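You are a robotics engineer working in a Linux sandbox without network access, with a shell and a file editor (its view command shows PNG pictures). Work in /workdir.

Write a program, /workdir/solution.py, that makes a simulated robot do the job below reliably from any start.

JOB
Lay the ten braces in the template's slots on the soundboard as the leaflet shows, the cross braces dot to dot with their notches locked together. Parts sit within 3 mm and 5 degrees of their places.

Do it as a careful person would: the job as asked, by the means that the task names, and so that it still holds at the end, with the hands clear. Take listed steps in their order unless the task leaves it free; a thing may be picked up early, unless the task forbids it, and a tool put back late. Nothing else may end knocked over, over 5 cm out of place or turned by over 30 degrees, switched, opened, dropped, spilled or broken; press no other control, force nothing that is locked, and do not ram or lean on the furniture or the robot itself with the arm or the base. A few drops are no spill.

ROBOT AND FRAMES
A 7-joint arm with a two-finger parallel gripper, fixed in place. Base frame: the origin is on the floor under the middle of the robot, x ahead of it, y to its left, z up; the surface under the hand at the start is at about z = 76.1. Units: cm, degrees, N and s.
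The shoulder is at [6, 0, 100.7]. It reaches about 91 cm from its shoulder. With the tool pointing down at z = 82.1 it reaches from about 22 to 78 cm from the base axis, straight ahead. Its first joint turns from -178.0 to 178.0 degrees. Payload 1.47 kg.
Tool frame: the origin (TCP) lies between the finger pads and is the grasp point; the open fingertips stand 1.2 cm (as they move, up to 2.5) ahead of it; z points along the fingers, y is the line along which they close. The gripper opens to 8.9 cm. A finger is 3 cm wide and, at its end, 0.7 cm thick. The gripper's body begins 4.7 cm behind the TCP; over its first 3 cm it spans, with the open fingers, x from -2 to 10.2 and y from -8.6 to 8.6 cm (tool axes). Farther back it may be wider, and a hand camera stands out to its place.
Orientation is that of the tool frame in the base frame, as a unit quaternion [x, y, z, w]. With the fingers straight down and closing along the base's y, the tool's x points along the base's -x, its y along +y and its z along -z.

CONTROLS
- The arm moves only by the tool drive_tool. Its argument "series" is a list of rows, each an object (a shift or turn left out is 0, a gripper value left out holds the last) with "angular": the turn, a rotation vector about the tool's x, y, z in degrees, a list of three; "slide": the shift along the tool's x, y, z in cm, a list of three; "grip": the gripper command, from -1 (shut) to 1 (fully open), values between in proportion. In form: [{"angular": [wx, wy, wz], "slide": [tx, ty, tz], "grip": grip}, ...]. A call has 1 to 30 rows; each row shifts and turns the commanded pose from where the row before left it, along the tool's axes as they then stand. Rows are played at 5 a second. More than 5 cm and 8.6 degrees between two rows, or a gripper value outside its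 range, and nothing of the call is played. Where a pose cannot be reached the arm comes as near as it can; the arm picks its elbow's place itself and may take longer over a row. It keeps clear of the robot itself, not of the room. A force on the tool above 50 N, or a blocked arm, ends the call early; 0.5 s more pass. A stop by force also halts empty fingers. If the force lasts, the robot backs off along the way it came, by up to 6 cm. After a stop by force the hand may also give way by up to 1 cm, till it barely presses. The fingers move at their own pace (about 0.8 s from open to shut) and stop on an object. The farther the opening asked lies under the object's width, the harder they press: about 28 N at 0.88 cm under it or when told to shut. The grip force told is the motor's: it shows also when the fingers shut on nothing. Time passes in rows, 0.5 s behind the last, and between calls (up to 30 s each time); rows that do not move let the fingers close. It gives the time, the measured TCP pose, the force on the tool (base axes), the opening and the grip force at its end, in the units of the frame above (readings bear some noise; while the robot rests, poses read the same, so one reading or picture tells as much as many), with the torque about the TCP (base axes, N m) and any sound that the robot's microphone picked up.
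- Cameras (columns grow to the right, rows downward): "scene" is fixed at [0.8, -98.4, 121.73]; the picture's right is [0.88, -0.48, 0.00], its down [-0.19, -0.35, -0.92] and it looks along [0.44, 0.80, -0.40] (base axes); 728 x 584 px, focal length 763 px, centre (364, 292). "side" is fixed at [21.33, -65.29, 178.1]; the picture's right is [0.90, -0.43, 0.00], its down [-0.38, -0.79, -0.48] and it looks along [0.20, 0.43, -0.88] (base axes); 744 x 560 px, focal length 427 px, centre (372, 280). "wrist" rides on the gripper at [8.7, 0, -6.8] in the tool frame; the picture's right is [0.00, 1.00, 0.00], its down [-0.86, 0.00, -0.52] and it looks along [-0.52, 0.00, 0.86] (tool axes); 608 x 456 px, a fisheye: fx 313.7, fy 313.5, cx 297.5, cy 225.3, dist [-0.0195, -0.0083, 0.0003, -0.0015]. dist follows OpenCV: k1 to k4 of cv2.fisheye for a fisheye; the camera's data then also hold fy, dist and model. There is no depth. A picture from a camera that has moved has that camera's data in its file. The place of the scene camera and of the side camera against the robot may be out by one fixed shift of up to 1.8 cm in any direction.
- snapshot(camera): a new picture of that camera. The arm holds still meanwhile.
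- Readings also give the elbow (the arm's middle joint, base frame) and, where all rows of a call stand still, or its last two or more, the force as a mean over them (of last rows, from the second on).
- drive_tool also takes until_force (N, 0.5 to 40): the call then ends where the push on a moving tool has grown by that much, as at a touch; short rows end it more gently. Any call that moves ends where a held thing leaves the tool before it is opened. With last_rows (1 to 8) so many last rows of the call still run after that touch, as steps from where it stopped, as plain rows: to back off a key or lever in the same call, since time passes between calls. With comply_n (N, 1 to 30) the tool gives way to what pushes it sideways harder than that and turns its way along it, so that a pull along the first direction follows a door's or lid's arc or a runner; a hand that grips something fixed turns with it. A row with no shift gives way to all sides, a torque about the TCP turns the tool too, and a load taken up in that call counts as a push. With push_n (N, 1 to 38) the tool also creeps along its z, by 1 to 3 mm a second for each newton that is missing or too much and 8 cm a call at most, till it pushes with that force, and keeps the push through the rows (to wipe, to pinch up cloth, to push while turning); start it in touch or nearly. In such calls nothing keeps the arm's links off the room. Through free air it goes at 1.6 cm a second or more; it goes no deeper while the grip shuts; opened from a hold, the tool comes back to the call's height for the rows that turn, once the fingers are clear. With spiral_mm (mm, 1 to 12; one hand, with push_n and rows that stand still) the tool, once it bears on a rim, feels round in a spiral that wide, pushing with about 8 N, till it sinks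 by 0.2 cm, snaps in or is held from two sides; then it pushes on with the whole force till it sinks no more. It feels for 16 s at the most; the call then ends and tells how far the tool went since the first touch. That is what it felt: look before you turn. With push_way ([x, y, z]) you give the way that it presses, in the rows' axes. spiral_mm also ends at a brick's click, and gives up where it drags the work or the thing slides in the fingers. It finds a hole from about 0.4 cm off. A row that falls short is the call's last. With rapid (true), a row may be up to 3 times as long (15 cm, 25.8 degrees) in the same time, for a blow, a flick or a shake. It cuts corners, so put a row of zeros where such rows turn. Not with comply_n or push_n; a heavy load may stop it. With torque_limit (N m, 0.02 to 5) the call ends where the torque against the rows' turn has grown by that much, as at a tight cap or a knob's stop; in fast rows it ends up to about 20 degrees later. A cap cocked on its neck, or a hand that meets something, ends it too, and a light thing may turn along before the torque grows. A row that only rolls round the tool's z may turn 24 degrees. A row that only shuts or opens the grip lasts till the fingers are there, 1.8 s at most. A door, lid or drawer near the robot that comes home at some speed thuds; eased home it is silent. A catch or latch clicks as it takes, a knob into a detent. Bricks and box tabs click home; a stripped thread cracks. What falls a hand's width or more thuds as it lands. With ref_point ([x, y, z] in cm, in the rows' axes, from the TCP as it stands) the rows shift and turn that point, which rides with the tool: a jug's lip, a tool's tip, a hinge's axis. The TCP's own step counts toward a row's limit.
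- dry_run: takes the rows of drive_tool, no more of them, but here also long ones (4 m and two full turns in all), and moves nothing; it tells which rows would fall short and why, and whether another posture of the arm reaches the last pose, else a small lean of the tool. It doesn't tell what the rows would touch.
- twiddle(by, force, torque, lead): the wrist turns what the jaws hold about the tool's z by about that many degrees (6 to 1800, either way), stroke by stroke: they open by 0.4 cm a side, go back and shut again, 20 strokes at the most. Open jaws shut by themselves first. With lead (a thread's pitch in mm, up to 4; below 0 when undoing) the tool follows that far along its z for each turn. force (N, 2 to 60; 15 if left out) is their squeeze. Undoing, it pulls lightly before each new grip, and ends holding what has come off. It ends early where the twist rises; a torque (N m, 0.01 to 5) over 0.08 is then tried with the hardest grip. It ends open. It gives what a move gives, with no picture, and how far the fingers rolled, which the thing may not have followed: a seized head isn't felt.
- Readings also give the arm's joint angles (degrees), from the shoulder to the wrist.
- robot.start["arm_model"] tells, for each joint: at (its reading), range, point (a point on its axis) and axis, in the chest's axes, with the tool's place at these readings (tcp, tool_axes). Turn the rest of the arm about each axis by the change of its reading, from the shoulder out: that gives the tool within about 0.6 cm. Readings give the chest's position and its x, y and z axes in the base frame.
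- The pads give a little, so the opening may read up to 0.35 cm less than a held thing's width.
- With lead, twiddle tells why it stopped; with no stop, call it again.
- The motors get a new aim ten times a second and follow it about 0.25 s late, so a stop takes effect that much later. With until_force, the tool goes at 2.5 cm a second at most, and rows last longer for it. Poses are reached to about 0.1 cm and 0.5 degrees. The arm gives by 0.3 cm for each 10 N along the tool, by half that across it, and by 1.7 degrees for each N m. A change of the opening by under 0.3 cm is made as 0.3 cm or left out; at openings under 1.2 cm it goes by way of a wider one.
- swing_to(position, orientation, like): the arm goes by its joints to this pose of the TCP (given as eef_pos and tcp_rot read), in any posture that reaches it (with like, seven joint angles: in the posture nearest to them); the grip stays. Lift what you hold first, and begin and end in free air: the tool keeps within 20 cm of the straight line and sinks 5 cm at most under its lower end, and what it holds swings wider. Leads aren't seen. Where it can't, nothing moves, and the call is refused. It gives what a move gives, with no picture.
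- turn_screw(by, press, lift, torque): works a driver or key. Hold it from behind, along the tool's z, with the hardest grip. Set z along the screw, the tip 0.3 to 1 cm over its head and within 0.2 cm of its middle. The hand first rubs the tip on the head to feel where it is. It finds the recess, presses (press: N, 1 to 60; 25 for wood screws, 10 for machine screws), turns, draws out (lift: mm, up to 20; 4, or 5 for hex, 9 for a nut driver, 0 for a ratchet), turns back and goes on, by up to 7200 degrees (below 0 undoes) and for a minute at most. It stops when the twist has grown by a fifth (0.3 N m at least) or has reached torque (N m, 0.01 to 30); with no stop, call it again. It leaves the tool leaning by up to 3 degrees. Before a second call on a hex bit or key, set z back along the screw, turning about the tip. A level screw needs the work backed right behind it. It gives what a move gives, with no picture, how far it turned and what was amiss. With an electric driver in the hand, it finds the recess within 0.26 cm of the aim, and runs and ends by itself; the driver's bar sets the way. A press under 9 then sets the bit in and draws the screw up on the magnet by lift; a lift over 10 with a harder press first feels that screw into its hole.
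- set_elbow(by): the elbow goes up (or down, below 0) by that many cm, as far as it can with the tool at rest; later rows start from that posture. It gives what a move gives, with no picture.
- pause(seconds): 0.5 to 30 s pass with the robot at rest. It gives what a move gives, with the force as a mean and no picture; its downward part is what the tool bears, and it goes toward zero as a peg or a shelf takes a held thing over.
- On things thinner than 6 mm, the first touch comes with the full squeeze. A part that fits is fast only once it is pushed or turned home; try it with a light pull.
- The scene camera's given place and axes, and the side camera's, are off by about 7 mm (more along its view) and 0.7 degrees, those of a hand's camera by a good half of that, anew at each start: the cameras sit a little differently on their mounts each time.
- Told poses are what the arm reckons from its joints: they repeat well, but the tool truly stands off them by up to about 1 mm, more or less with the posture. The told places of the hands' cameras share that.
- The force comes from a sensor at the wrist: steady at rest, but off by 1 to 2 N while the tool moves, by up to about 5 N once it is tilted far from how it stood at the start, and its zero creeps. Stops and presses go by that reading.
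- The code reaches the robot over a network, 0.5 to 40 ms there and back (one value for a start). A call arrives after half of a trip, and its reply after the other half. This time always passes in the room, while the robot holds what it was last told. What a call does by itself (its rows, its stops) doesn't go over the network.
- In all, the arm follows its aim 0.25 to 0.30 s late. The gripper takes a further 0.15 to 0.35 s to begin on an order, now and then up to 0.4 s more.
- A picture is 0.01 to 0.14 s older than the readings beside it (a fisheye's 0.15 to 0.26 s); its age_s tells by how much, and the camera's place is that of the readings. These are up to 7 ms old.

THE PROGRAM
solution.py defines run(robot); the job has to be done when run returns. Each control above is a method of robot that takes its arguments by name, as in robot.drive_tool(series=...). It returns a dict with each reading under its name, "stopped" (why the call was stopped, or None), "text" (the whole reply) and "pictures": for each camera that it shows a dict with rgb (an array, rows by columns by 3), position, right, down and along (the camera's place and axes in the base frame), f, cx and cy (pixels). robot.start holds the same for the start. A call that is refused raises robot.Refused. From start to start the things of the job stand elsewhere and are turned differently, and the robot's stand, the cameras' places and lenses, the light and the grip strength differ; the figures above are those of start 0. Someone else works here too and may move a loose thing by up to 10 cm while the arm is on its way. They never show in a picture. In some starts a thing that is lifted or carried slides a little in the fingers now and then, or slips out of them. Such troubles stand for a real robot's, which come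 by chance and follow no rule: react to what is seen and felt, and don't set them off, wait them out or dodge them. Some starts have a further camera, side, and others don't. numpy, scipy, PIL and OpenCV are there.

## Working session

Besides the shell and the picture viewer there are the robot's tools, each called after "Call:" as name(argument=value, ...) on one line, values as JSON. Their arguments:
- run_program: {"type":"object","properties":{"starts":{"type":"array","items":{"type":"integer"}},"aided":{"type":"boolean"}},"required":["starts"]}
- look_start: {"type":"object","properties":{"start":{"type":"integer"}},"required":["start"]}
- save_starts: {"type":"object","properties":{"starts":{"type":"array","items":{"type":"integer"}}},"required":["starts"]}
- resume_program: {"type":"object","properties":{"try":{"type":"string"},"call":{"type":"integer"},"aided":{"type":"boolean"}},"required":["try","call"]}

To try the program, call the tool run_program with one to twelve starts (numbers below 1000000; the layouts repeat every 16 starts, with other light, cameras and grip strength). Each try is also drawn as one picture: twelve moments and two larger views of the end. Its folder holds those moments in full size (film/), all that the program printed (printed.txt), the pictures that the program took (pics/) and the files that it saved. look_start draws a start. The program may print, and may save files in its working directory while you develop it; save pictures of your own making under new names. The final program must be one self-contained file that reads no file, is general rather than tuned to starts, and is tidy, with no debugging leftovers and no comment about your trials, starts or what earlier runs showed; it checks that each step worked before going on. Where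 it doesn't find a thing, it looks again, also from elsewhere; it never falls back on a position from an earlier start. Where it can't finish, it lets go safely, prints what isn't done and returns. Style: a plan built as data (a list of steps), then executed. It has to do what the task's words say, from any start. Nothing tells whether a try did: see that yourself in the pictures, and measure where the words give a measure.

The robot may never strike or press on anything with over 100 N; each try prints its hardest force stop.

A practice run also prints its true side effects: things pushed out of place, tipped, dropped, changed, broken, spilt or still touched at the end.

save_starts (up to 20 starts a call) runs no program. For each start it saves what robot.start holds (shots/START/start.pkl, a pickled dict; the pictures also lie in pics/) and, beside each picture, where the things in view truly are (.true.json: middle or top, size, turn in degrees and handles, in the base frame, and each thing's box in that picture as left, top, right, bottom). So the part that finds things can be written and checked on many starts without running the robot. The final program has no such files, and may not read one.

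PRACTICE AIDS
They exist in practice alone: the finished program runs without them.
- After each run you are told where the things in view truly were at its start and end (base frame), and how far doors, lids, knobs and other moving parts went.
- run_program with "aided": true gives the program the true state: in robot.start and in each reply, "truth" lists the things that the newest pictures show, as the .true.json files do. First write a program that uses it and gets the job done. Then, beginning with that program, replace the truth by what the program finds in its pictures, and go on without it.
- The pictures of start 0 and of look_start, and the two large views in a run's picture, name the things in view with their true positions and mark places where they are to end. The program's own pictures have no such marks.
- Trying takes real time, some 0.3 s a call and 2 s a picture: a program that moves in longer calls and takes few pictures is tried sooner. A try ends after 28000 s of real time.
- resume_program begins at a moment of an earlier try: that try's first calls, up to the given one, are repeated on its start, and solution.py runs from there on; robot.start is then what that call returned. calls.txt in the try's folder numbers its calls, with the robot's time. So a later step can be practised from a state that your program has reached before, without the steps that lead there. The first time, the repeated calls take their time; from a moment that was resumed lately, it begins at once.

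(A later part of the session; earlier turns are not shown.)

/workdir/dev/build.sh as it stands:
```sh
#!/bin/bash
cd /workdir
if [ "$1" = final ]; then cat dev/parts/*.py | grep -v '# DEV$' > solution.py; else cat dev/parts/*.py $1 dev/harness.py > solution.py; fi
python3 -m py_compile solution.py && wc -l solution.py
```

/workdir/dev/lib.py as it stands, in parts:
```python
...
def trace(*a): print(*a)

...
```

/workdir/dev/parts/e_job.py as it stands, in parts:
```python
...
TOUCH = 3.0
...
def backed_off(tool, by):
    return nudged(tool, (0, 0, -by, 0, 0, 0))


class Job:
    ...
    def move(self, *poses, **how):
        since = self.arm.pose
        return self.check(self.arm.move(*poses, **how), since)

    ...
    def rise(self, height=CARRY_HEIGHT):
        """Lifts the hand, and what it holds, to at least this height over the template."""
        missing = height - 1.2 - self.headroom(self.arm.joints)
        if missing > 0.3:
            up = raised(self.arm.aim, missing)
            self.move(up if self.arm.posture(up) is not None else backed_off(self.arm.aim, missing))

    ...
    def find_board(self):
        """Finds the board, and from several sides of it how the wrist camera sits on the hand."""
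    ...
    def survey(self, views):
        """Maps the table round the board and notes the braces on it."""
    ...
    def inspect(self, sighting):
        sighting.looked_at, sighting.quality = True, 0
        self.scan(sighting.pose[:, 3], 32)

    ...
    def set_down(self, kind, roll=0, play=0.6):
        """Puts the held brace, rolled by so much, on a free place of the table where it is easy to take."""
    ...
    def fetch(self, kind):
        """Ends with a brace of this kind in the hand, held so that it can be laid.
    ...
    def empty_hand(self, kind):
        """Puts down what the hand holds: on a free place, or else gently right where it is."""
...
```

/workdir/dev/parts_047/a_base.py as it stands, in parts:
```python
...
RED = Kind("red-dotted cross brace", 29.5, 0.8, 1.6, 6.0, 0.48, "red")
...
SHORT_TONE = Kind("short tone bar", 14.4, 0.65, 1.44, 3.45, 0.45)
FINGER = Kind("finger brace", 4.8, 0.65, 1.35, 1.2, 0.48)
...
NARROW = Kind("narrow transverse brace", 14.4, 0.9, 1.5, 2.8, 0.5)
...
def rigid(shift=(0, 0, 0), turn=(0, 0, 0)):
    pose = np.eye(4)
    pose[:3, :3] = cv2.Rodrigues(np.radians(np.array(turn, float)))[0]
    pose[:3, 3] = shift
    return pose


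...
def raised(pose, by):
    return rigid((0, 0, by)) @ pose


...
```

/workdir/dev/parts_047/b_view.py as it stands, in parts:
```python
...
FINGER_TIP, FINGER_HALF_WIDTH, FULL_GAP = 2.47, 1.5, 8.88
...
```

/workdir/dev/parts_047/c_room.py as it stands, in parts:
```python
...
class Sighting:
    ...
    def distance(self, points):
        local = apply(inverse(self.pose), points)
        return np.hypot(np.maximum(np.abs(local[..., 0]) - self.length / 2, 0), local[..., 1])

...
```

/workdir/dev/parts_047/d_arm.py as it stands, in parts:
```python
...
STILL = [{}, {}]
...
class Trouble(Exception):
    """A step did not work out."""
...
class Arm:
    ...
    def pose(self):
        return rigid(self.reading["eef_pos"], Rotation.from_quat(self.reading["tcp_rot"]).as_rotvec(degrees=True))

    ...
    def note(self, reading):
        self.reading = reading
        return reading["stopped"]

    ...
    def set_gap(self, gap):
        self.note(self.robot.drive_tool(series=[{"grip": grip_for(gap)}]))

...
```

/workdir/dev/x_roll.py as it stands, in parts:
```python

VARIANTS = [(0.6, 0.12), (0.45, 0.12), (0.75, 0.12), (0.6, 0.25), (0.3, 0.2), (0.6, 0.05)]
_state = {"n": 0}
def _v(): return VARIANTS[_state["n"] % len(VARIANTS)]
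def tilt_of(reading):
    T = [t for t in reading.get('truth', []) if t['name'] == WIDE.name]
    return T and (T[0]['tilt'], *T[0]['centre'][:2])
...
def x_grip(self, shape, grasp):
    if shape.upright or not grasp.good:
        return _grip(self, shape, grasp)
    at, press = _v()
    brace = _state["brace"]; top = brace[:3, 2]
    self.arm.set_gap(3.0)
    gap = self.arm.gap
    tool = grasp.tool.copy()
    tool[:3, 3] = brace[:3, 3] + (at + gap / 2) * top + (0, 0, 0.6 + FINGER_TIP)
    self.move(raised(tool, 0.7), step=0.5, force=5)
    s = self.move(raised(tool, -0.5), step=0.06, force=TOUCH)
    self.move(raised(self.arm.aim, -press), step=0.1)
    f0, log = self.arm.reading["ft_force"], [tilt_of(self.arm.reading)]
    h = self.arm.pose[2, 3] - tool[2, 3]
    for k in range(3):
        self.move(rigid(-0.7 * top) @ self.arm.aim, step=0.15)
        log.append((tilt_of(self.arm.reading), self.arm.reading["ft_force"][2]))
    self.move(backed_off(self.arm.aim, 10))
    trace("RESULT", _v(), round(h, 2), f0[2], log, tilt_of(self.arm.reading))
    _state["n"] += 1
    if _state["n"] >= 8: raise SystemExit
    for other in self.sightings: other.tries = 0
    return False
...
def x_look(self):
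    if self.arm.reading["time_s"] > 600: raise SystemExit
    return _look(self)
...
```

```bash
cd /workdir; for f in runs/051*/trace.txt; do echo $f; grep "RESULT\|TROUBLE\|its limit" $f | sed 's/  */ /g' | cut -c1-200; done
```

```text
runs/051_start11/trace.txt
[61|13] RESULT (0.6, 0.12) 0.08 2.2 [(90, 70.0, 15.9), ((60, 70.3, 15.7), 1.9), ((90, 70.0, 15.9), -0.2), ((90, 70.2, 15.8), -0.1)] (90, 70.2, 15.8)
[80|16] RESULT (0.45, 0.12) 0.07 1.8 [(89, 70.2, 15.8), ((58, 70.6, 15.6), 0.7), ((90, 70.2, 15.8), -0.1), ((90, 70.5, 15.6), 0.1)] (90, 70.5, 15.6)
[99|19] RESULT (0.75, 0.12) 0.1 2.0 [(90, 70.5, 15.6), ((63, 70.9, 15.4), 2.9), ((90, 70.5, 15.6), -0.1), ((90, 70.6, 15.6), 0.0)] (90, 70.6, 15.6)
[118|22] RESULT (0.6, 0.25) 0.1 2.3 [(90, 70.6, 15.6), ((55, 71.0, 15.4), 2.5), ((0, 71.5, 15.0), -0.4), ((0, 71.5, 15.0), -0.1)] (0, 71.5, 15.0)
[161|29] RESULT (0.3, 0.2) 0.06 2.9 [(86, 70.7, 15.5), ((50, 71.1, 15.2), 0.6), ((90, 70.6, 15.6), -0.5), ((90, 71.2, 15.3), -0.4)] (90, 71.2, 15.3)
[180|32] RESULT (0.6, 0.05) 0.11 0.2 [(90, 71.1, 15.2), ((90, 71.2, 15.3), -0.3), ((90, 71.2, 15.3), -0.3), ((90, 71.3, 15.2), -0.6)] (90, 71.3, 15.2)
[199|35] RESULT (0.6, 0.12) 0.1 1.8 [(89, 71.4, 15.2), ((59, 71.7, 15.0), 1.6), ((90, 71.3, 15.3), -0.2), ((90, 71.5, 15.2), -0.4)] (90, 71.5, 15.2)
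[218|38] RESULT (0.45, 0.12) 0.1 1.7 [(90, 71.6, 15.2), ((59, 71.9, 14.9), 0.5), ((90, 71.5, 15.2), -0.3), ((90, 71.9, 15.0), -0.7)] (90, 71.9, 15.0)
runs/051_start32/trace.txt
[60|13] RESULT (0.6, 0.12) 0.14 3.0 [(89, 34.6, -39.3), ((60, 34.9, -39.0), 4.2), ((90, 34.7, -39.3), -0.1), ((90, 34.7, -39.3), 0.0)] (90, 34.7, -39.3)
[79|16] RESULT (0.45, 0.12) 0.13 2.6 [(89, 34.7, -39.3), ((57, 34.9, -38.9), 1.4), ((90, 34.7, -39.3), 0.0), ((90, 34.8, -39.0), 0.2)] (90, 34.8, -39.0)
[98|19] RESULT (0.75, 0.12) 0.14 2.6 [(90, 34.8, -39.0), ((88, 35.2, -38.5), 2.3), ((88, 35.6, -37.9), 2.6), ((88, 36.0, -37.3), 2.5)] (90, 36.0, -37.3)
[117|22] RESULT (0.6, 0.25) 0.12 4.8 [(90, 36.0, -37.3), ((60, 36.3, -37.0), 4.8), ((90, 36.0, -37.4), 0.0), ((90, 36.2, -37.2), 0.1)] (90, 36.2, -37.2)
[136|25] RESULT (0.3, 0.2) 0.09 3.9 [(90, 36.2, -37.3), ((55, 36.5, -36.9), 0.9), ((90, 36.3, -37.2), 0.1), ((90, 36.5, -36.9), 0.3)] (90, 36.5, -36.9)
[155|28] RESULT (0.6, 0.05) 0.15 0.0 [(90, 36.5, -36.9), ((62, 36.7, -36.6), 2.1), ((90, 36.6, -36.8), -0.1), ((90, 36.6, -36.8), 0.1)] (90, 36.6, -36.8)
[174|31] RESULT (0.6, 0.12) 0.14 2.4 [(90, 36.6, -36.8), ((62, 36.8, -36.5), 3.8), ((90, 36.5, -36.8), 0.3), ((90, 36.6, -36.7), 0.0)] (90, 36.6, -36.7)
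[193|34] RESULT (0.45, 0.12) 0.15 1.9 [(89, 36.6, -36.8), ((57, 36.9, -36.4), 1.7), ((90, 36.6, -36.8), 0.1), ((90, 36.8, -36.5), -0.1)] (90, 36.8, -36.5)
runs/051_start35/trace.txt
[34|10] TROUBLE it slipped out of the fingers
[77|17] RESULT (0.6, 0.12) 0.17 2.2 [(89, 65.5, -29.3), ((60, 65.5, -29.8), 1.7), ((90, 65.5, -29.4), -0.1), ((90, 65.5, -29.6), -0.2)] (90, 65.5, -29.6)
[96|20] RESULT (0.45, 0.12) 0.15 1.9 [(90, 65.5, -29.6), ((56, 65.5, -30.1), 1.3), ((90, 65.5, -29.7), 0.0), ((90, 65.5, -30.1), -0.1)] (90, 65.5, -30.1)
[115|23] RESULT (0.75, 0.12) 0.2 1.9 [(90, 65.6, -30.1), ((60, 65.6, -30.6), 2.8), ((90, 65.5, -30.2), -0.1), ((90, 65.5, -30.2), -0.3)] (90, 65.5, -30.2)
[134|26] RESULT (0.6, 0.25) 0.17 3.4 [(90, 65.6, -30.2), ((55, 65.6, -30.7), 2.3), ((0, 65.6, -31.2), -0.3), ((0, 65.6, -31.2), -0.2)] (0, 65.6, -31.2)
[177|33] RESULT (0.3, 0.2) 0.14 2.9 [(89, 65.4, -28.9), ((52, 65.5, -28.5), 0.5), ((90, 65.4, -28.9), -0.1), ((90, 65.5, -28.5), -0.2)] (90, 65.5, -28.5)
[196|36] RESULT (0.6, 0.05) 0.15 0.1 [(90, 65.5, -28.5), ((59, 65.7, -28.1), 1.9), ((90, 65.7, -28.2), -0.1), ((90, 65.7, -28.2), -0.2)] (90, 65.7, -28.2)
[215|39] RESULT (0.6, 0.12) 0.18 2.2 [(90, 65.7, -28.2), ((55, 65.9, -27.8), 2.5), ((90, 65.7, -28.1), -0.2), ((90, 65.8, -28.0), -0.3)] (90, 65.8, -28.0)
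[234|42] RESULT (0.45, 0.12) 0.16 2.1 [(90, 65.8, -28.0), ((56, 66.0, -27.6), 0.7), ((90, 65.9, -28.0), -0.2), ((90, 65.9, -27.8), -0.1)] (90, 65.9, -27.8)
runs/051_start6/trace.txt
[61|13] RESULT (0.6, 0.12) 0.08 2.7 [(89, 68.4, 5.8), ((62, 68.6, 5.5), 2.0), ((90, 68.5, 5.6), 0.1), ((90, 68.5, 5.6), 0.5)] (90, 68.5, 5.6)
[80|16] RESULT (0.45, 0.12) 0.08 2.3 [(90, 68.6, 5.6), ((57, 68.9, 5.3), 1.6), ((90, 68.6, 5.6), 0.1), ((90, 68.8, 5.4), 0.3)] (90, 68.8, 5.4)
[99|19] RESULT (0.75, 0.12) 0.08 3.2 [(89, 68.8, 5.4), ((59, 69.1, 5.1), 3.2), ((90, 68.9, 5.3), 0.2), ((90, 68.9, 5.3), 0.4)] (90, 68.9, 5.3)
[118|22] RESULT (0.6, 0.25) 0.09 3.5 [(86, 68.9, 5.3), ((55, 69.3, 5.0), 3.1), ((90, 68.9, 5.3), 0.4), ((90, 69.1, 5.1), 0.3)] (90, 69.1, 5.1)
[137|25] RESULT (0.3, 0.2) 0.06 3.2 [(89, 69.1, 5.1), ((53, 69.4, 4.8), 0.8), ((90, 69.1, 5.1), 0.4), ((90, 69.4, 4.8), 0.5)] (90, 69.4, 4.8)
[156|28] RESULT (0.6, 0.05) 0.08 1.0 [(90, 69.4, 4.8), ((90, 69.5, 4.8), 0.5), ((90, 69.5, 4.8), 0.4), ((90, 69.5, 4.7), 0.6)] (90, 69.5, 4.7)
[175|31] RESULT (0.6, 0.12) 0.08 2.5 [(90, 69.5, 4.7), ((62, 69.8, 4.4), 2.2), ((90, 69.6, 4.6), 0.4), ((90, 69.7, 4.5), 0.2)] (90, 69.7, 4.5)
[194|34] RESULT (0.45, 0.12) 0.08 2.2 [(90, 69.8, 4.6), ((57, 70.1, 4.3), 0.9), ((90, 69.8, 4.5), 0.2), ((90, 70.1, 4.3), 0.2)] (90, 70.1, 4.3)
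```

```bash
cd /workdir && python3 - <<'E'
p='/workdir/dev/x_roll.py'
s=open(p).read()
s=s.replace("VARIANTS = [(0.6, 0.12), (0.45, 0.12), (0.75, 0.12), (0.6, 0.25), (0.3, 0.2), (0.6, 0.05)]","VARIANTS = [(0.55, 0.2, 0.5), (0.55, 0, 4), (0.55, 0.2, 0.8), (0.4, 0.2, 0.7)]")
s=s.replace("at, press = _v()","at, press, down = _v()")
a=s.index("    for k in range(3):"); b=s.index("    self.move(backed_off(self.arm.aim, 10))")
s=s[:a]+'''    def note(): log.append((tilt_of(self.arm.reading), self.arm.reading["ft_force"][2]))
    if press:
        self.move(rigid(-0.6 * top) @ self.arm.aim, step=0.1); note()
        self.move(rigid(-0.9 * top - (0, 0, down)) @ self.arm.aim, step=0.1); note()
    else:
        row = {"slide": (self.arm.aim[:3, :3].T @ (-0.055 * top)).tolist()}
        self.arm.note(self.robot.drive_tool(series=STILL + [row] * 28, push_n=down)); self.arm.aim = self.arm.pose; note()
    self.move(rigid(-0.4 * top + (0, 0, 1.5)) @ self.arm.aim, step=0.2); note()
'''+s[b:]
s=s.replace('> 600: raise','> 650: raise')
open(p,'w').write(s)
E
dev/build.sh dev/x_roll.py
```

```text
1952 solution.py
```

Call:
run_program(starts=[6,11,32,35], aided=true)

```text
start 6: the program ran to its end; ended at 623 s after 363 calls; force stops 0; side effects: none; picture: runs/052_start6/film.png
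truly, at the start (base frame, cm): red-dotted cross brace middle [21.6, 62.7, 74.8], turned 40.0 degrees; blue-dotted cross brace middle [16.6, 67.0, 74.8], turned -133.0 degrees; long tone bar middle [4.9, 73.1, 74.7], turned -72.0 degrees; short tone bar middle [76.1, -2.0, 74.7], turned -159.0 degrees; wide transverse brace middle [78.0, 32.3, 74.8], turned -128.0 degrees; narrow transverse brace middle [69.9, 14.5, 74.7], turned 41.0 degrees; finger brace middle [31.0, 24.3, 74.7], turned -72.0 degrees; finger brace middle [56.5, 16.4, 74.7], turned -153.0 degrees; finger brace middle [53.3, 2.8, 74.7], turned -59.0 degrees; finger brace middle [67.0, 29.5, 74.7], turned -123.0 degrees
truly, at the end (base frame, cm): red-dotted cross brace middle [21.6, 62.7, 74.8], turned 40.0 degrees; blue-dotted cross brace middle [16.6, 67.0, 74.8], turned -133.0 degrees; long tone bar middle [4.9, 73.1, 74.7], turned -72.0 degrees; short tone bar middle [76.1, -2.0, 74.7], turned -159.0 degrees; wide transverse brace middle [71.4, 2.0, 74.8], turned -165.0 degrees; narrow transverse brace middle [69.9, 14.5, 74.7], turned 41.0 degrees; finger brace middle [31.0, 24.3, 74.7], turned -72.0 degrees; finger brace middle [56.5, 16.4, 74.7], turned -153.0 degrees; finger brace middle [53.3, 2.8, 74.7], turned -59.0 degrees; finger brace middle [67.0, 29.5, 74.7], turned -123.0 degrees

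start 11: the program ran to its end; ended at 571 s after 348 calls; force stops 0; side effects: none; picture: runs/052_start11/film.png
truly, at the start (base frame, cm): red-dotted cross brace middle [10.0, 64.5, 74.8], turned 63.0 degrees; blue-dotted cross brace middle [-0.5, 72.2, 74.8], turned 23.0 degrees; long tone bar middle [18.1, 59.9, 74.7], turned 46.0 degrees; short tone bar middle [55.8, 40.5, 74.7], turned 151.0 degrees; wide transverse brace middle [73.7, 30.7, 74.8], turned -116.0 degrees; narrow transverse brace middle [79.4, 5.5, 74.7], turned 38.0 degrees; finger brace middle [54.8, -4.2, 74.7], turned -95.0 degrees; finger brace middle [58.6, 18.1, 74.7], turned 77.0 degrees; finger brace middle [64.9, -3.7, 74.7], turned 118.0 degrees; finger brace middle [52.5, 11.4, 74.7], turned -9.0 degrees
truly, at the end (base frame, cm): red-dotted cross brace middle [10.0, 64.5, 74.8], turned 63.0 degrees; blue-dotted cross brace middle [-0.5, 72.2, 74.8], turned 23.0 degrees; long tone bar middle [18.1, 59.9, 74.7], turned 46.0 degrees; short tone bar middle [55.8, 40.5, 74.7], turned 151.0 degrees; wide transverse brace middle [64.1, 11.3, 74.8], turned -151.0 degrees; narrow transverse brace middle [79.4, 5.5, 74.7], turned 38.0 degrees; finger brace middle [54.8, -4.2, 74.7], turned -95.0 degrees; finger brace middle [61.3, 16.9, 74.3], turned 66.0 degrees; finger brace middle [64.9, -3.7, 74.7], turned 118.0 degrees; finger brace middle [52.5, 11.4, 74.7], turned -9.0 degrees

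start 32: the program ran to its end; ended at 454 s after 287 calls; force stops 0; side effects: none; picture: runs/052_start32/film.png
truly, at the start (base frame, cm): red-dotted cross brace middle [46.1, 29.1, 74.8], turned -7.0 degrees; blue-dotted cross brace middle [37.8, 22.1, 74.8], turned 10.0 degrees; long tone bar middle [45.5, 45.5, 74.7], turned 54.0 degrees; short tone bar middle [57.5, -46.6, 74.7], turned -170.0 degrees; wide transverse brace middle [35.1, -35.6, 74.8], turned -7.0 degrees; narrow transverse brace middle [70.9, -33.5, 74.7], turned 26.0 degrees; finger brace middle [40.3, -56.9, 74.7], turned 50.0 degrees; finger brace middle [25.9, -41.3, 74.7], turned 145.0 degrees; finger brace middle [39.9, -50.9, 74.7], turned 95.0 degrees; finger brace middle [30.3, -30.3, 74.7], turned -36.0 degrees; leaflet middle [75.8, 1.8, 87.3], turned -77.0 degrees
truly, at the end (base frame, cm): red-dotted cross brace middle [46.1, 29.1, 74.8], turned -7.0 degrees; blue-dotted cross brace middle [37.8, 22.1, 74.8], turned 10.0 degrees; long tone bar middle [45.5, 45.5, 74.7], turned 54.0 degrees; short tone bar middle [57.5, -46.6, 74.7], turned -170.0 degrees; wide transverse brace middle [35.1, -39.3, 74.8], turned -37.0 degrees; narrow transverse brace middle [70.9, -33.5, 74.7], turned 26.0 degrees; finger brace middle [40.3, -56.9, 74.7], turned 50.0 degrees; finger brace middle [25.9, -41.3, 74.7], turned 145.0 degrees; finger brace middle [39.9, -50.9, 74.7], turned 95.0 degrees; finger brace middle [30.3, -30.3, 74.7], turned -36.0 degrees

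start 35: the program ran to its end; ended at 579 s after 360 calls; force stops 0; side effects: none; picture: runs/052_start35/film.png
truly, at the start (base frame, cm): red-dotted cross brace middle [49.1, 32.2, 74.8], turned -1.0 degrees; blue-dotted cross brace middle [53.4, 39.3, 74.8], turned 6.0 degrees; long tone bar middle [64.5, 52.6, 74.7], turned 96.0 degrees; short tone bar middle [44.4, -29.8, 74.7], turned -164.0 degrees; wide transverse brace middle [66.7, -29.5, 74.8], turned -147.0 degrees; narrow transverse brace middle [48.6, -39.9, 74.7], turned -7.0 degrees; finger brace middle [29.8, -3.0, 74.7], turned -31.0 degrees; finger brace middle [32.4, -21.3, 74.7], turned 107.0 degrees; finger brace middle [68.3, -42.4, 74.7], turned 124.0 degrees; finger brace middle [30.3, -43.4, 74.7], turned 87.0 degrees
truly, at the end (base frame, cm): red-dotted cross brace middle [49.1, 32.2, 74.8], turned -1.0 degrees; blue-dotted cross brace middle [53.4, 39.3, 74.8], turned 6.0 degrees; long tone bar middle [64.5, 52.6, 74.7], turned 96.0 degrees; short tone bar middle [44.4, -29.8, 74.7], turned -164.0 degrees; wide transverse brace middle [63.6, -27.0, 74.8], turned 156.0 degrees; narrow transverse brace middle [48.6, -39.9, 74.7], turned -7.0 degrees; finger brace middle [29.8, -3.0, 74.7], turned -31.0 degrees; finger brace middle [32.4, -21.3, 74.7], turned 107.0 degrees; finger brace middle [68.3, -42.4, 74.7], turned 124.0 degrees; finger brace middle [30.3, -43.4, 74.7], turned 87.0 degrees; leaflet middle [80.3, 1.4, 87.3], turned -79.0 degrees
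```

```bash
cd /workdir; for f in runs/052*/trace.txt; do echo $f; grep "RESULT\|TROUBLE\|its limit" $f | sed 's/  */ /g' | cut -c1-200; done
```

```text
runs/052_start11/trace.txt
[73|16] RESULT (0.55, 0.2, 0.5) 0.27 2.9 [(90, 60.2, 15.0), ((90, 60.2, 15.0), 3.3), ((90, 60.4, 15.0), 11.2), ((90, 60.6, 14.7), -0.5)] (90, 60.6, 14.7)
[91|19] RESULT (0.55, 0, 4) 0.13 0.3 [(90, 60.6, 14.7), ((0, 61.3, 14.3), 4.0), ((0, 61.4, 14.3), -0.2)] (0, 61.4, 14.3)
[134|26] RESULT (0.55, 0.2, 0.8) 0.1 2.7 [(90, 63.7, 11.7), ((59, 64.0, 11.5), 2.7), ((0, 64.1, 11.4), -0.1), ((0, 64.1, 11.4), -0.7)] (0, 64.1, 11.4)
[176|33] RESULT (0.4, 0.2, 0.7) 0.11 2.7 [(90, 64.6, 10.6), ((57, 64.5, 11.0), 2.6), ((0, 64.3, 11.2), -0.2), ((0, 64.3, 11.2), -0.2)] (0, 64.3, 11.2)
[219|40] RESULT (0.55, 0.2, 0.5) 0.1 3.3 [(88, 66.9, 14.9), ((59, 67.1, 14.6), 2.4), ((0, 67.2, 14.4), -0.3), ((0, 67.2, 14.4), -0.7)] (0, 67.2, 14.4)
[262|47] RESULT (0.55, 0, 4) 0.14 0.0 [(90, 67.7, 13.6), ((0, 67.3, 14.3), -0.7), ((0, 67.3, 14.3), -0.9)] (0, 67.3, 14.3)
[305|54] RESULT (0.55, 0.2, 0.8) 0.12 3.1 [(89, 66.9, 15.0), ((56, 67.1, 14.7), 2.4), ((0, 67.1, 14.5), -0.8), ((0, 67.1, 14.5), -0.9)] (0, 67.1, 14.5)
[348|61] RESULT (0.4, 0.2, 0.7) 0.1 2.7 [(90, 64.5, 10.8), ((61, 64.4, 11.1), 2.0), ((0, 64.1, 11.3), -0.9), ((0, 64.1, 11.3), -0.7)] (0, 64.1, 11.3)
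runs/052_start32/trace.txt
[60|13] RESULT (0.55, 0.2, 0.5) 0.18 4.1 [(90, 34.6, -39.5), ((79, 34.7, -39.4), 3.4), ((69, 34.8, -39.3), 5.1), ((90, 34.7, -39.4), -0.1)] (90, 34.7, -39.4)
[78|16] RESULT (0.55, 0, 4) 0.16 0.4 [(90, 34.7, -39.5), ((0, 35.2, -38.9), 0.2), ((0, 35.2, -38.9), 0.0)] (0, 35.2, -38.9)
[121|23] RESULT (0.55, 0.2, 0.8) 0.16 3.7 [(90, 35.6, -38.4), ((60, 35.3, -38.7), 2.6), ((0, 35.2, -38.8), 0.2), ((0, 35.2, -38.8), 0.1)] (0, 35.2, -38.8)
[164|30] RESULT (0.4, 0.2, 0.7) 0.17 4.0 [(89, 34.7, -39.5), ((56, 35.0, -39.2), 3.8), ((0, 35.0, -39.0), 0.1), ((0, 35.0, -39.0), -0.2)] (0, 35.0, -39.0)
[207|37] RESULT (0.55, 0.2, 0.5) 0.15 3.3 [(88, 35.6, -38.4), ((56, 35.3, -38.7), 2.5), ((0, 35.1, -38.8), -0.1), ((0, 35.1, -38.8), -0.2)] (0, 35.1, -38.8)
[249|44] RESULT (0.55, 0, 4) 0.19 0.3 [(90, 34.6, -39.7), ((90, 34.6, -39.8), 0.1), ((90, 34.6, -39.8), -0.2)] (90, 34.6, -39.8)
[268|47] RESULT (0.55, 0.2, 0.8) 0.16 4.0 [(90, 34.7, -39.8), ((78, 34.8, -39.7), 3.5), ((90, 34.7, -39.9), 4.4), ((90, 34.7, -39.8), 0.1)] (90, 34.7, -39.8)
[287|50] RESULT (0.4, 0.2, 0.7) 0.16 2.9 [(90, 34.8, -39.8), ((55, 35.0, -39.4), 2.5), ((0, 35.1, -39.3), -0.3), ((0, 35.1, -39.3), -0.3)] (0, 35.1, -39.3)
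runs/052_start35/trace.txt
[60|13] RESULT (0.55, 0.2, 0.5) 0.11 3.2 [(90, 66.3, -30.3), ((56, 66.5, -29.9), 2.8), ((0, 66.6, -29.8), -0.1), ((0, 66.6, -29.8), -0.3)] (0, 66.6, -29.8)
[103|20] RESULT (0.55, 0, 4) 0.11 0.2 [(90, 66.9, -29.3), ((0, 66.6, -29.8), 4.1), ((0, 66.6, -29.8), -0.2)] (0, 66.6, -29.8)
[146|27] RESULT (0.55, 0.2, 0.8) 0.11 3.2 [(90, 66.3, -30.6), ((54, 66.6, -30.1), 2.6), ((0, 66.5, -30.1), -0.2), ((0, 66.5, -30.1), -0.4)] (0, 66.5, -30.1)
[189|34] RESULT (0.4, 0.2, 0.7) 0.08 3.2 [(90, 67.0, -29.4), ((54, 66.8, -29.8), 2.4), ((0, 66.6, -29.9), -0.2), ((0, 66.6, -29.9), -0.1)] (0, 66.6, -29.9)
[232|41] RESULT (0.55, 0.2, 0.5) 0.11 3.3 [(90, 63.3, -30.7), ((53, 63.5, -30.3), 2.8), ((0, 63.5, -30.1), -0.1), ((0, 63.5, -30.1), -0.3)] (0, 63.5, -30.1)
[274|48] RESULT (0.55, 0, 4) 0.13 0.2 [(90, 63.8, -26.4), ((0, 63.5, -27.0), 4.0), ((0, 63.5, -27.0), -0.3)] (0, 63.5, -27.0)
[317|55] RESULT (0.55, 0.2, 0.8) 0.11 3.2 [(90, 63.3, -27.7), ((55, 63.5, -27.3), 2.5), ((0, 63.5, -27.2), 0.0), ((0, 63.5, -27.2), -0.2)] (0, 63.5, -27.2)
[360|62] RESULT (0.4, 0.2, 0.7) 0.09 3.1 [(90, 63.9, -26.5), ((53, 63.7, -26.9), 2.5), ((0, 63.6, -27.0), -0.2), ((0, 63.6, -27.0), -0.4)] (0, 63.6, -27.0)
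runs/052_start6/trace.txt
[61|13] RESULT (0.55, 0.2, 0.5) 0.07 3.3 [(88, 68.5, 5.7), ((64, 68.7, 5.4), 2.5), ((0, 68.8, 5.3), 0.0), ((0, 68.8, 5.3), 0.2)] (0, 68.8, 5.3)
[103|20] RESULT (0.55, 0, 4) 0.08 0.6 [(90, 71.6, 3.1), ((0, 71.7, 2.5), 3.7), ((0, 71.7, 2.5), 0.1)] (0, 71.7, 2.5)
[145|27] RESULT (0.55, 0.2, 0.8) 0.06 4.1 [(88, 65.6, 4.8), ((58, 65.7, 5.2), 3.0), ((0, 65.7, 5.3), 0.3), ((0, 65.7, 5.3), 0.2)] (0, 65.7, 5.3)
[190|34] RESULT (0.4, 0.2, 0.7) 0.02 3.4 [(90, 59.9, 8.9), ((59, 59.8, 8.5), 2.1), ((0, 59.7, 8.3), 0.2), ((0, 59.7, 8.3), 0.1)] (0, 59.7, 8.3)
[233|41] RESULT (0.55, 0.2, 0.5) 0.06 3.9 [(88, 65.6, 4.5), ((58, 65.7, 4.9), 2.9), ((0, 65.6, 5.0), 0.1), ((0, 65.6, 5.0), 0.2)] (0, 65.6, 5.0)
[277|48] RESULT (0.55, 0, 4) 0.06 0.6 [(90, 59.7, 8.7), ((0, 59.5, 8.0), 3.5), ((0, 59.5, 8.0), 0.4)] (0, 59.5, 8.0)
[320|55] RESULT (0.55, 0.2, 0.8) 0.05 4.0 [(88, 65.5, 4.2), ((61, 65.6, 4.5), 3.3), ((0, 65.5, 4.6), 0.4), ((0, 65.5, 4.6), 0.4)] (0, 65.5, 4.6)
[363|62] RESULT (0.4, 0.2, 0.7) 0.06 3.7 [(89, 71.4, 2.5), ((61, 71.4, 2.2), 2.6), ((0, 71.4, 2.0), 0.5), ((0, 71.4, 2.0), 0.4)] (0, 71.4, 2.0)
```

```bash
cd /workdir && cat > dev/x_roll2.py <<'E'

VARIANTS = [(0.33, 0.18, 0.55, 0.8, 0.58), (0.45, 0.18, 0.65, 0.85, 0.55), (0.33, 0.25, 0.55, 0.9, 0.7)]
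_state = {"n": 0, "left": 0}
def _v(): return VARIANTS[_state["n"] % len(VARIANTS)]
def tilt_of(reading, at):
    T = [t for t in reading.get('truth', []) if 'tilt' in t and np.hypot(*(np.array(t['centre'][:2]) - at[:2])) < 2.5]
    return T and T[0]['tilt']
def lean_for(kind): return 0.01
_fit = fit_on_table
def fit_on_table(*a):
    r = _fit(*a); _state["brace"] = r[0]
    return r
_grip = Job.grip
def x_grip(self, shape, grasp):
    if shape.upright or not grasp.good:
        return _grip(self, shape, grasp)
    at, press, first, second, down = _v()
    w = shape.height
    brace = _state["brace"]; top = brace[:3, 2]
    self.arm.set_gap(shape.width + 0.5)
    gap = self.arm.gap
    tool = grasp.tool.copy()
    tool[:3, 3] = brace[:3, 3] + (at * w + gap / 2) * top + (0, 0, w / 2 + FINGER_TIP)
    self.move(raised(tool, 0.7), step=0.5, force=5)
    s = self.move(raised(tool, -0.5), step=0.06, force=TOUCH)
    self.move(raised(self.arm.aim, -press), step=0.1)
    log = []
    def note(): log.append((tilt_of(self.arm.reading, brace[:3, 3]), self.arm.reading["ft_force"][2]))
    note()
    h = self.arm.pose[2, 3] - tool[2, 3]
    self.move(rigid(-first * w * top) @ self.arm.aim, step=0.07); note()
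    self.move(rigid(-second * w * top - (0, 0, down * w)) @ self.arm.aim, step=0.07); note()
    self.move(rigid(-0.3 * top + (0, 0, 1.5)) @ self.arm.aim, step=0.2); note()
    self.move(backed_off(self.arm.aim, 9))
    trace("RESULT", shape.name[:8], _v(), round(h, 2), log)
    _state["n"] += 1
    _state["left"] -= 1
    for other in self.sightings: other.tries = 0
    if not _state["left"]:
        self.inspect(min(self.sightings, key=lambda s: s.distance(brace[:3, 3])))
        raise Trouble("next")
    return False
Job.grip = x_grip
_look = Job.look
def x_look(self):
    if self.arm.reading["time_s"] > 900: raise SystemExit
    return _look(self)
Job.look = x_look
def run(robot):
    job = Job(robot)
    job.survey(job.find_board())
    try:
        for kind in (SHORT_TONE, NARROW, FINGER, RED):
            _state["left"] = 3
            for k in range(4):
                try:
                    job.fetch(kind)
                    job.set_down(kind, (42, -42)[k % 2]); job.rise(6)
                    job.inspect(job.sightings[-1])
                except Trouble as t:
                    if str(t) == "next": break
                    trace("TROUBLE", t); job.empty_hand(kind)
    except SystemExit: pass
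E
dev/build.sh dev/x_roll2.py
```

```text
1956 solution.py
```

Call:
run_program(starts=[6,11,32,35], aided=true)

```text
start 6: the program ran to its end; ended at 750 s after 455 calls; force stops 0; side effects: none; picture: runs/053_start6/film.png
truly, at the start (base frame, cm): red-dotted cross brace middle [21.6, 62.7, 74.8], turned 40.0 degrees; blue-dotted cross brace middle [16.6, 67.0, 74.8], turned -133.0 degrees; long tone bar middle [4.9, 73.1, 74.7], turned -72.0 degrees; short tone bar middle [76.1, -2.0, 74.7], turned -159.0 degrees; wide transverse brace middle [78.0, 32.3, 74.8], turned -128.0 degrees; narrow transverse brace middle [69.9, 14.5, 74.7], turned 41.0 degrees; finger brace middle [31.0, 24.3, 74.7], turned -72.0 degrees; finger brace middle [56.5, 16.4, 74.7], turned -153.0 degrees; finger brace middle [53.3, 2.8, 74.7], turned -59.0 degrees; finger brace middle [67.0, 29.5, 74.7], turned -123.0 degrees
truly, at the end (base frame, cm): red-dotted cross brace middle [60.4, 8.6, 74.8], turned -20.0 degrees; blue-dotted cross brace middle [16.6, 67.0, 74.8], turned -133.0 degrees; long tone bar middle [4.9, 73.1, 74.7], turned -72.0 degrees; short tone bar middle [70.3, 1.7, 74.7], turned 171.0 degrees; wide transverse brace middle [78.0, 32.3, 74.8], turned -128.0 degrees; narrow transverse brace middle [66.8, 15.3, 74.7], turned 10.0 degrees; finger brace middle [31.0, 24.3, 74.7], turned -72.0 degrees; finger brace middle [53.4, 16.7, 74.3], turned -153.0 degrees; finger brace middle [53.3, 2.8, 74.7], turned -59.0 degrees; finger brace middle [67.0, 29.5, 74.7], turned -123.0 degrees

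start 11: the program ran to its end; ended at 757 s after 462 calls; force stops 0; side effects: none; picture: runs/053_start11/film.png
truly, at the start (base frame, cm): red-dotted cross brace middle [10.0, 64.5, 74.8], turned 63.0 degrees; blue-dotted cross brace middle [-0.5, 72.2, 74.8], turned 23.0 degrees; long tone bar middle [18.1, 59.9, 74.7], turned 46.0 degrees; short tone bar middle [55.8, 40.5, 74.7], turned 151.0 degrees; wide transverse brace middle [73.7, 30.7, 74.8], turned -116.0 degrees; narrow transverse brace middle [79.4, 5.5, 74.7], turned 38.0 degrees; finger brace middle [54.8, -4.2, 74.7], turned -95.0 degrees; finger brace middle [58.6, 18.1, 74.7], turned 77.0 degrees; finger brace middle [64.9, -3.7, 74.7], turned 118.0 degrees; finger brace middle [52.5, 11.4, 74.7], turned -9.0 degrees
truly, at the end (base frame, cm): red-dotted cross brace middle [10.5, 61.2, 74.4], turned 63.0 degrees; blue-dotted cross brace middle [-0.5, 72.2, 74.8], turned 23.0 degrees; long tone bar middle [18.1, 59.9, 74.7], turned 46.0 degrees; short tone bar middle [68.4, 12.7, 74.3], turned -151.0 degrees; wide transverse brace middle [73.7, 30.7, 74.8], turned -116.0 degrees; narrow transverse brace middle [58.5, 5.2, 74.7], turned 13.0 degrees; finger brace middle [54.8, -4.2, 74.7], turned -95.0 degrees; finger brace middle [73.8, 6.4, 74.7], turned 136.0 degrees; finger brace middle [64.9, -3.7, 74.7], turned 118.0 degrees; finger brace middle [64.6, 17.4, 74.7], turned -39.0 degrees

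start 32: the program ran to its end; ended at 901 s after 594 calls; force stops 0; side effects: none; picture: runs/053_start32/film.png
truly, at the start (base frame, cm): red-dotted cross brace middle [46.1, 29.1, 74.8], turned -7.0 degrees; blue-dotted cross brace middle [37.8, 22.1, 74.8], turned 10.0 degrees; long tone bar middle [45.5, 45.5, 74.7], turned 54.0 degrees; short tone bar middle [57.5, -46.6, 74.7], turned -170.0 degrees; wide transverse brace middle [35.1, -35.6, 74.8], turned -7.0 degrees; narrow transverse brace middle [70.9, -33.5, 74.7], turned 26.0 degrees; finger brace middle [40.3, -56.9, 74.7], turned 50.0 degrees; finger brace middle [25.9, -41.3, 74.7], turned 145.0 degrees; finger brace middle [39.9, -50.9, 74.7], turned 95.0 degrees; finger brace middle [30.3, -30.3, 74.7], turned -36.0 degrees; leaflet middle [75.8, 1.8, 87.3], turned -77.0 degrees
truly, at the end (base frame, cm): red-dotted cross brace middle [52.4, 31.4, 74.4], turned 23.0 degrees; blue-dotted cross brace middle [37.8, 22.1, 74.8], turned 10.0 degrees; long tone bar middle [45.5, 45.5, 74.7], turned 54.0 degrees; short tone bar middle [45.1, -48.2, 74.7], turned 129.0 degrees; wide transverse brace middle [35.1, -35.6, 74.8], turned -7.0 degrees; narrow transverse brace middle [65.7, -31.8, 74.7], turned -33.0 degrees; finger brace middle [40.3, -56.9, 74.7], turned 50.0 degrees; finger brace middle [25.9, -41.3, 74.7], turned 145.0 degrees; finger brace middle [33.8, -50.8, 74.7], turned 95.0 degrees; finger brace middle [30.3, -30.3, 74.7], turned -36.0 degrees; leaflet middle [75.8, 1.8, 87.3], turned -77.0 degrees

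start 35: the program ran to its end; ended at 667 s after 429 calls; force stops 0; side effects: none; picture: runs/053_start35/film.png
truly, at the start (base frame, cm): red-dotted cross brace middle [49.1, 32.2, 74.8], turned -1.0 degrees; blue-dotted cross brace middle [53.4, 39.3, 74.8], turned 6.0 degrees; long tone bar middle [64.5, 52.6, 74.7], turned 96.0 degrees; short tone bar middle [44.4, -29.8, 74.7], turned -164.0 degrees; wide transverse brace middle [66.7, -29.5, 74.8], turned -147.0 degrees; narrow transverse brace middle [48.6, -39.9, 74.7], turned -7.0 degrees; finger brace middle [29.8, -3.0, 74.7], turned -31.0 degrees; finger brace middle [32.4, -21.3, 74.7], turned 107.0 degrees; finger brace middle [68.3, -42.4, 74.7], turned 124.0 degrees; finger brace middle [30.3, -43.4, 74.7], turned 87.0 degrees
truly, at the end (base frame, cm): red-dotted cross brace middle [39.4, 45.0, 74.4], turned 59.0 degrees; blue-dotted cross brace middle [53.4, 39.3, 74.8], turned 6.0 degrees; long tone bar middle [64.5, 52.6, 74.7], turned 96.0 degrees; short tone bar middle [44.1, -26.0, 74.7], turned -164.0 degrees; wide transverse brace middle [66.7, -29.5, 74.8], turned -147.0 degrees; narrow transverse brace middle [48.5, -34.5, 74.7], turned -36.0 degrees; finger brace middle [29.8, -3.0, 74.7], turned -31.0 degrees; finger brace middle [32.5, -20.7, 74.7], turned 168.0 degrees; finger brace middle [68.3, -42.4, 74.7], turned 124.0 degrees; finger brace middle [30.3, -43.4, 74.7], turned 87.0 degrees
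```

```bash
cd /workdir; for f in runs/053*/trace.txt; do echo $f; grep "RESULT\|TROUBLE\|its limit" $f | sed 's/  */ /g' | cut -c1-200; done
```

```text
runs/053_start11/trace.txt
[76|17] RESULT short to (0.33, 0.18, 0.55, 0.8, 0.58) 0.09 [(81, 3.1), (51, 2.0), (0, 0.0), (0, -0.3)]
[119|24] RESULT short to (0.45, 0.18, 0.65, 0.85, 0.55) -0.52 [(90, 3.5), (90, 2.9), (90, 7.9), (90, -0.3)]
[138|27] RESULT short to (0.33, 0.25, 0.55, 0.9, 0.7) -0.51 [(90, 4.9), (90, 4.8), (90, 11.1), (90, -0.1)]
[157|30] RESULT narrow t (0.33, 0.18, 0.55, 0.8, 0.58) -0.17 [(85, 2.7), (90, -0.2), (90, 2.5), (90, -0.2)]
[203|38] RESULT narrow t (0.45, 0.18, 0.65, 0.85, 0.55) 0.12 [(89, 9.1), (52, 2.4), (0, -0.3), (0, -0.4)]
[246|45] RESULT narrow t (0.33, 0.25, 0.55, 0.9, 0.7) 0.11 [(89, 2.9), (3, -0.2), (0, 0.0), (0, -0.9)]
[288|52] RESULT finger b (0.33, 0.18, 0.55, 0.8, 0.58) 0.08 [(77, 2.3), (50, 1.7), (0, -0.4), (0, -0.7)]
[332|59] RESULT finger b (0.45, 0.18, 0.65, 0.85, 0.55) 0.1 [(81, 2.5), (46, 1.6), (90, -0.4), (90, -0.6)]
[351|62] RESULT finger b (0.33, 0.25, 0.55, 0.9, 0.7) 0.1 [(79, 2.4), (0, -0.4), (0, 1.5), (0, -0.5)]
[395|69] RESULT red-dott (0.33, 0.18, 0.55, 0.8, 0.58) 0.1 [(83, 2.5), (52, 2.0), (0, -0.2), (0, -0.5)]
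[439|76] RESULT red-dott (0.45, 0.18, 0.65, 0.85, 0.55) 0.04 [(90, 2.0), (90, -0.3), (90, -0.4), (90, -0.6)]
[458|79] RESULT red-dott (0.33, 0.25, 0.55, 0.9, 0.7) -0.02 [(90, 2.2), (90, -0.4), (90, 1.5), (90, -0.6)]
runs/053_start32/trace.txt
[60|13] RESULT short to (0.33, 0.18, 0.55, 0.8, 0.58) 0.23 [(89, 3.1), (55, 1.7), (0, 0.1), (0, 0.0)]
[115|23] RESULT short to (0.45, 0.18, 0.65, 0.85, 0.55) -0.08 [(90, 0.1), (90, 0.3), (90, 0.7), (90, 0.0)]
[134|26] RESULT short to (0.33, 0.25, 0.55, 0.9, 0.7) -0.39 [(90, 7.5), (90, 6.7), (90, 12.2), (90, -0.3)]
[156|31] TROUBLE it slipped out of the fingers
[175|34] RESULT narrow t (0.33, 0.18, 0.55, 0.8, 0.58) -0.63 [(90, 2.0), (90, 2.6), (90, 8.4), (90, -0.3)]
[194|37] RESULT narrow t (0.45, 0.18, 0.65, 0.85, 0.55) 0.23 [(89, 3.1), (48, 1.3), (0, -0.3), (0, 0.0)]
[214|41] TROUBLE it slipped out of the fingers
[353|75] RESULT narrow t (0.33, 0.25, 0.55, 0.9, 0.7) -0.03 [(89, 2.6), (0, -0.1), (0, 3.4), (0, -0.2)]
[395|82] RESULT finger b (0.33, 0.18, 0.55, 0.8, 0.58) 0.23 [(81, 3.0), (0, -0.3), (0, -0.3), (0, -0.1)]
[438|89] RESULT finger b (0.45, 0.18, 0.65, 0.85, 0.55) 0.21 [(89, 3.5), (0, 0.1), (0, -0.1), (0, 0.0)]
[480|96] RESULT finger b (0.33, 0.25, 0.55, 0.9, 0.7) 0.22 [(86, 3.2), (45, 2.5), (0, 2.2), (0, 0.0)]
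[525|103] RESULT red-dott (0.33, 0.18, 0.55, 0.8, 0.58) 0.23 [(89, 3.4), (59, 2.0), (0, 0.0), (0, -0.1)]
[570|110] RESULT red-dott (0.45, 0.18, 0.65, 0.85, 0.55) -0.05 [(90, -0.1), (90, -0.3), (90, -0.2), (90, 0.0)]
[591|113] RESULT red-dott (0.33, 0.25, 0.55, 0.9, 0.7) -0.06 [(90, -0.1), (90, -0.3), (90, 2.4), (90, 0.0)]
runs/053_start35/trace.txt
[60|13] RESULT short to (0.33, 0.18, 0.55, 0.8, 0.58) 0.17 [(90, 3.8), (48, 1.0), (90, 0.0), (90, -0.2)]
[79|16] RESULT short to (0.45, 0.18, 0.65, 0.85, 0.55) 0.16 [(90, 4.2), (45, 2.3), (90, 0.3), (90, -0.1)]
[98|19] RESULT short to (0.33, 0.25, 0.55, 0.9, 0.7) 0.17 [(90, 3.8), (45, 2.2), (0, 0.5), (0, -0.3)]
[156|30] RESULT narrow t (0.33, 0.18, 0.55, 0.8, 0.58) 0.18 [(89, 3.2), (55, 1.3), (0, -0.2), (0, -0.3)]
[199|37] RESULT narrow t (0.45, 0.18, 0.65, 0.85, 0.55) 0.18 [(90, 3.1), (52, 1.2), (0, -0.1), (0, -0.3)]
[242|44] RESULT narrow t (0.33, 0.25, 0.55, 0.9, 0.7) 0.16 [(89, 3.6), (48, 2.0), (0, -0.2), (0, -0.2)]
[286|51] RESULT finger b (0.33, 0.18, 0.55, 0.8, 0.58) 0.15 [(89, 4.4), (90, -0.3), (90, 0.0), (90, -0.4)]
[306|54] RESULT finger b (0.45, 0.18, 0.65, 0.85, 0.55) 0.17 [(90, 4.4), (90, -0.1), (90, -0.2), (90, -0.4)]
[326|57] RESULT finger b (0.33, 0.25, 0.55, 0.9, 0.7) 0.17 [(89, 4.7), (0, 0.0), (0, 0.9), (0, -0.2)]
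[344|61] TROUBLE it slipped out of the fingers
[387|68] RESULT red-dott (0.33, 0.18, 0.55, 0.8, 0.58) 0.05 [(90, 2.7), (90, -0.3), (90, -0.1), (90, -0.2)]
[406|71] RESULT red-dott (0.45, 0.18, 0.65, 0.85, 0.55) 0.11 [(90, 2.5), (90, -0.2), (90, -0.3), (90, -0.4)]
[425|74] RESULT red-dott (0.33, 0.25, 0.55, 0.9, 0.7) 0.02 [(90, 2.3), (90, -0.2), (90, 2.1), (90, -0.2)]
runs/053_start6/trace.txt
[64|14] RESULT short to (0.33, 0.18, 0.55, 0.8, 0.58) 0.07 [(89, 3.6), (90, 0.4), (90, 0.3), (90, 0.2)]
[83|17] RESULT short to (0.45, 0.18, 0.65, 0.85, 0.55) 0.1 [(87, 3.7), (50, 2.5), (0, 0.2), (0, 0.2)]
[126|24] RESULT short to (0.33, 0.25, 0.55, 0.9, 0.7) 0.1 [(89, 3.3), (0, 0.4), (0, 2.0), (0, 0.5)]
[173|32] RESULT narrow t (0.33, 0.18, 0.55, 0.8, 0.58) 0.11 [(90, 3.1), (51, 1.1), (90, 0.5), (90, 0.4)]
[192|35] RESULT narrow t (0.45, 0.18, 0.65, 0.85, 0.55) 0.1 [(90, 3.7), (53, 2.2), (0, 0.4), (0, 0.1)]
[235|42] RESULT narrow t (0.33, 0.25, 0.55, 0.9, 0.7) 0.09 [(89, 3.1), (6, 0.2), (0, 0.1), (0, 0.1)]
[278|49] RESULT finger b (0.33, 0.18, 0.55, 0.8, 0.58) 0.1 [(89, 3.6), (53, 0.4), (90, 0.5), (90, 0.1)]
[297|52] RESULT finger b (0.45, 0.18, 0.65, 0.85, 0.55) 0.1 [(89, 3.9), (52, 1.6), (90, 0.3), (90, 0.4)]
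[316|55] RESULT finger b (0.33, 0.25, 0.55, 0.9, 0.7) 0.13 [(89, 3.6), (44, 2.8), (90, 2.5), (90, 0.4)]
[361|62] RESULT red-dott (0.33, 0.18, 0.55, 0.8, 0.58) 0.1 [(90, 3.4), (51, 2.1), (0, 0.7), (0, 0.5)]
[406|69] RESULT red-dott (0.45, 0.18, 0.65, 0.85, 0.55) 0.12 [(90, 4.7), (52, 2.2), (0, 0.4), (0, 0.6)]
[451|76] RESULT red-dott (0.33, 0.25, 0.55, 0.9, 0.7) 0.08 [(86, 4.1), (51, 2.8), (0, 1.3), (0, 0.9)]
```

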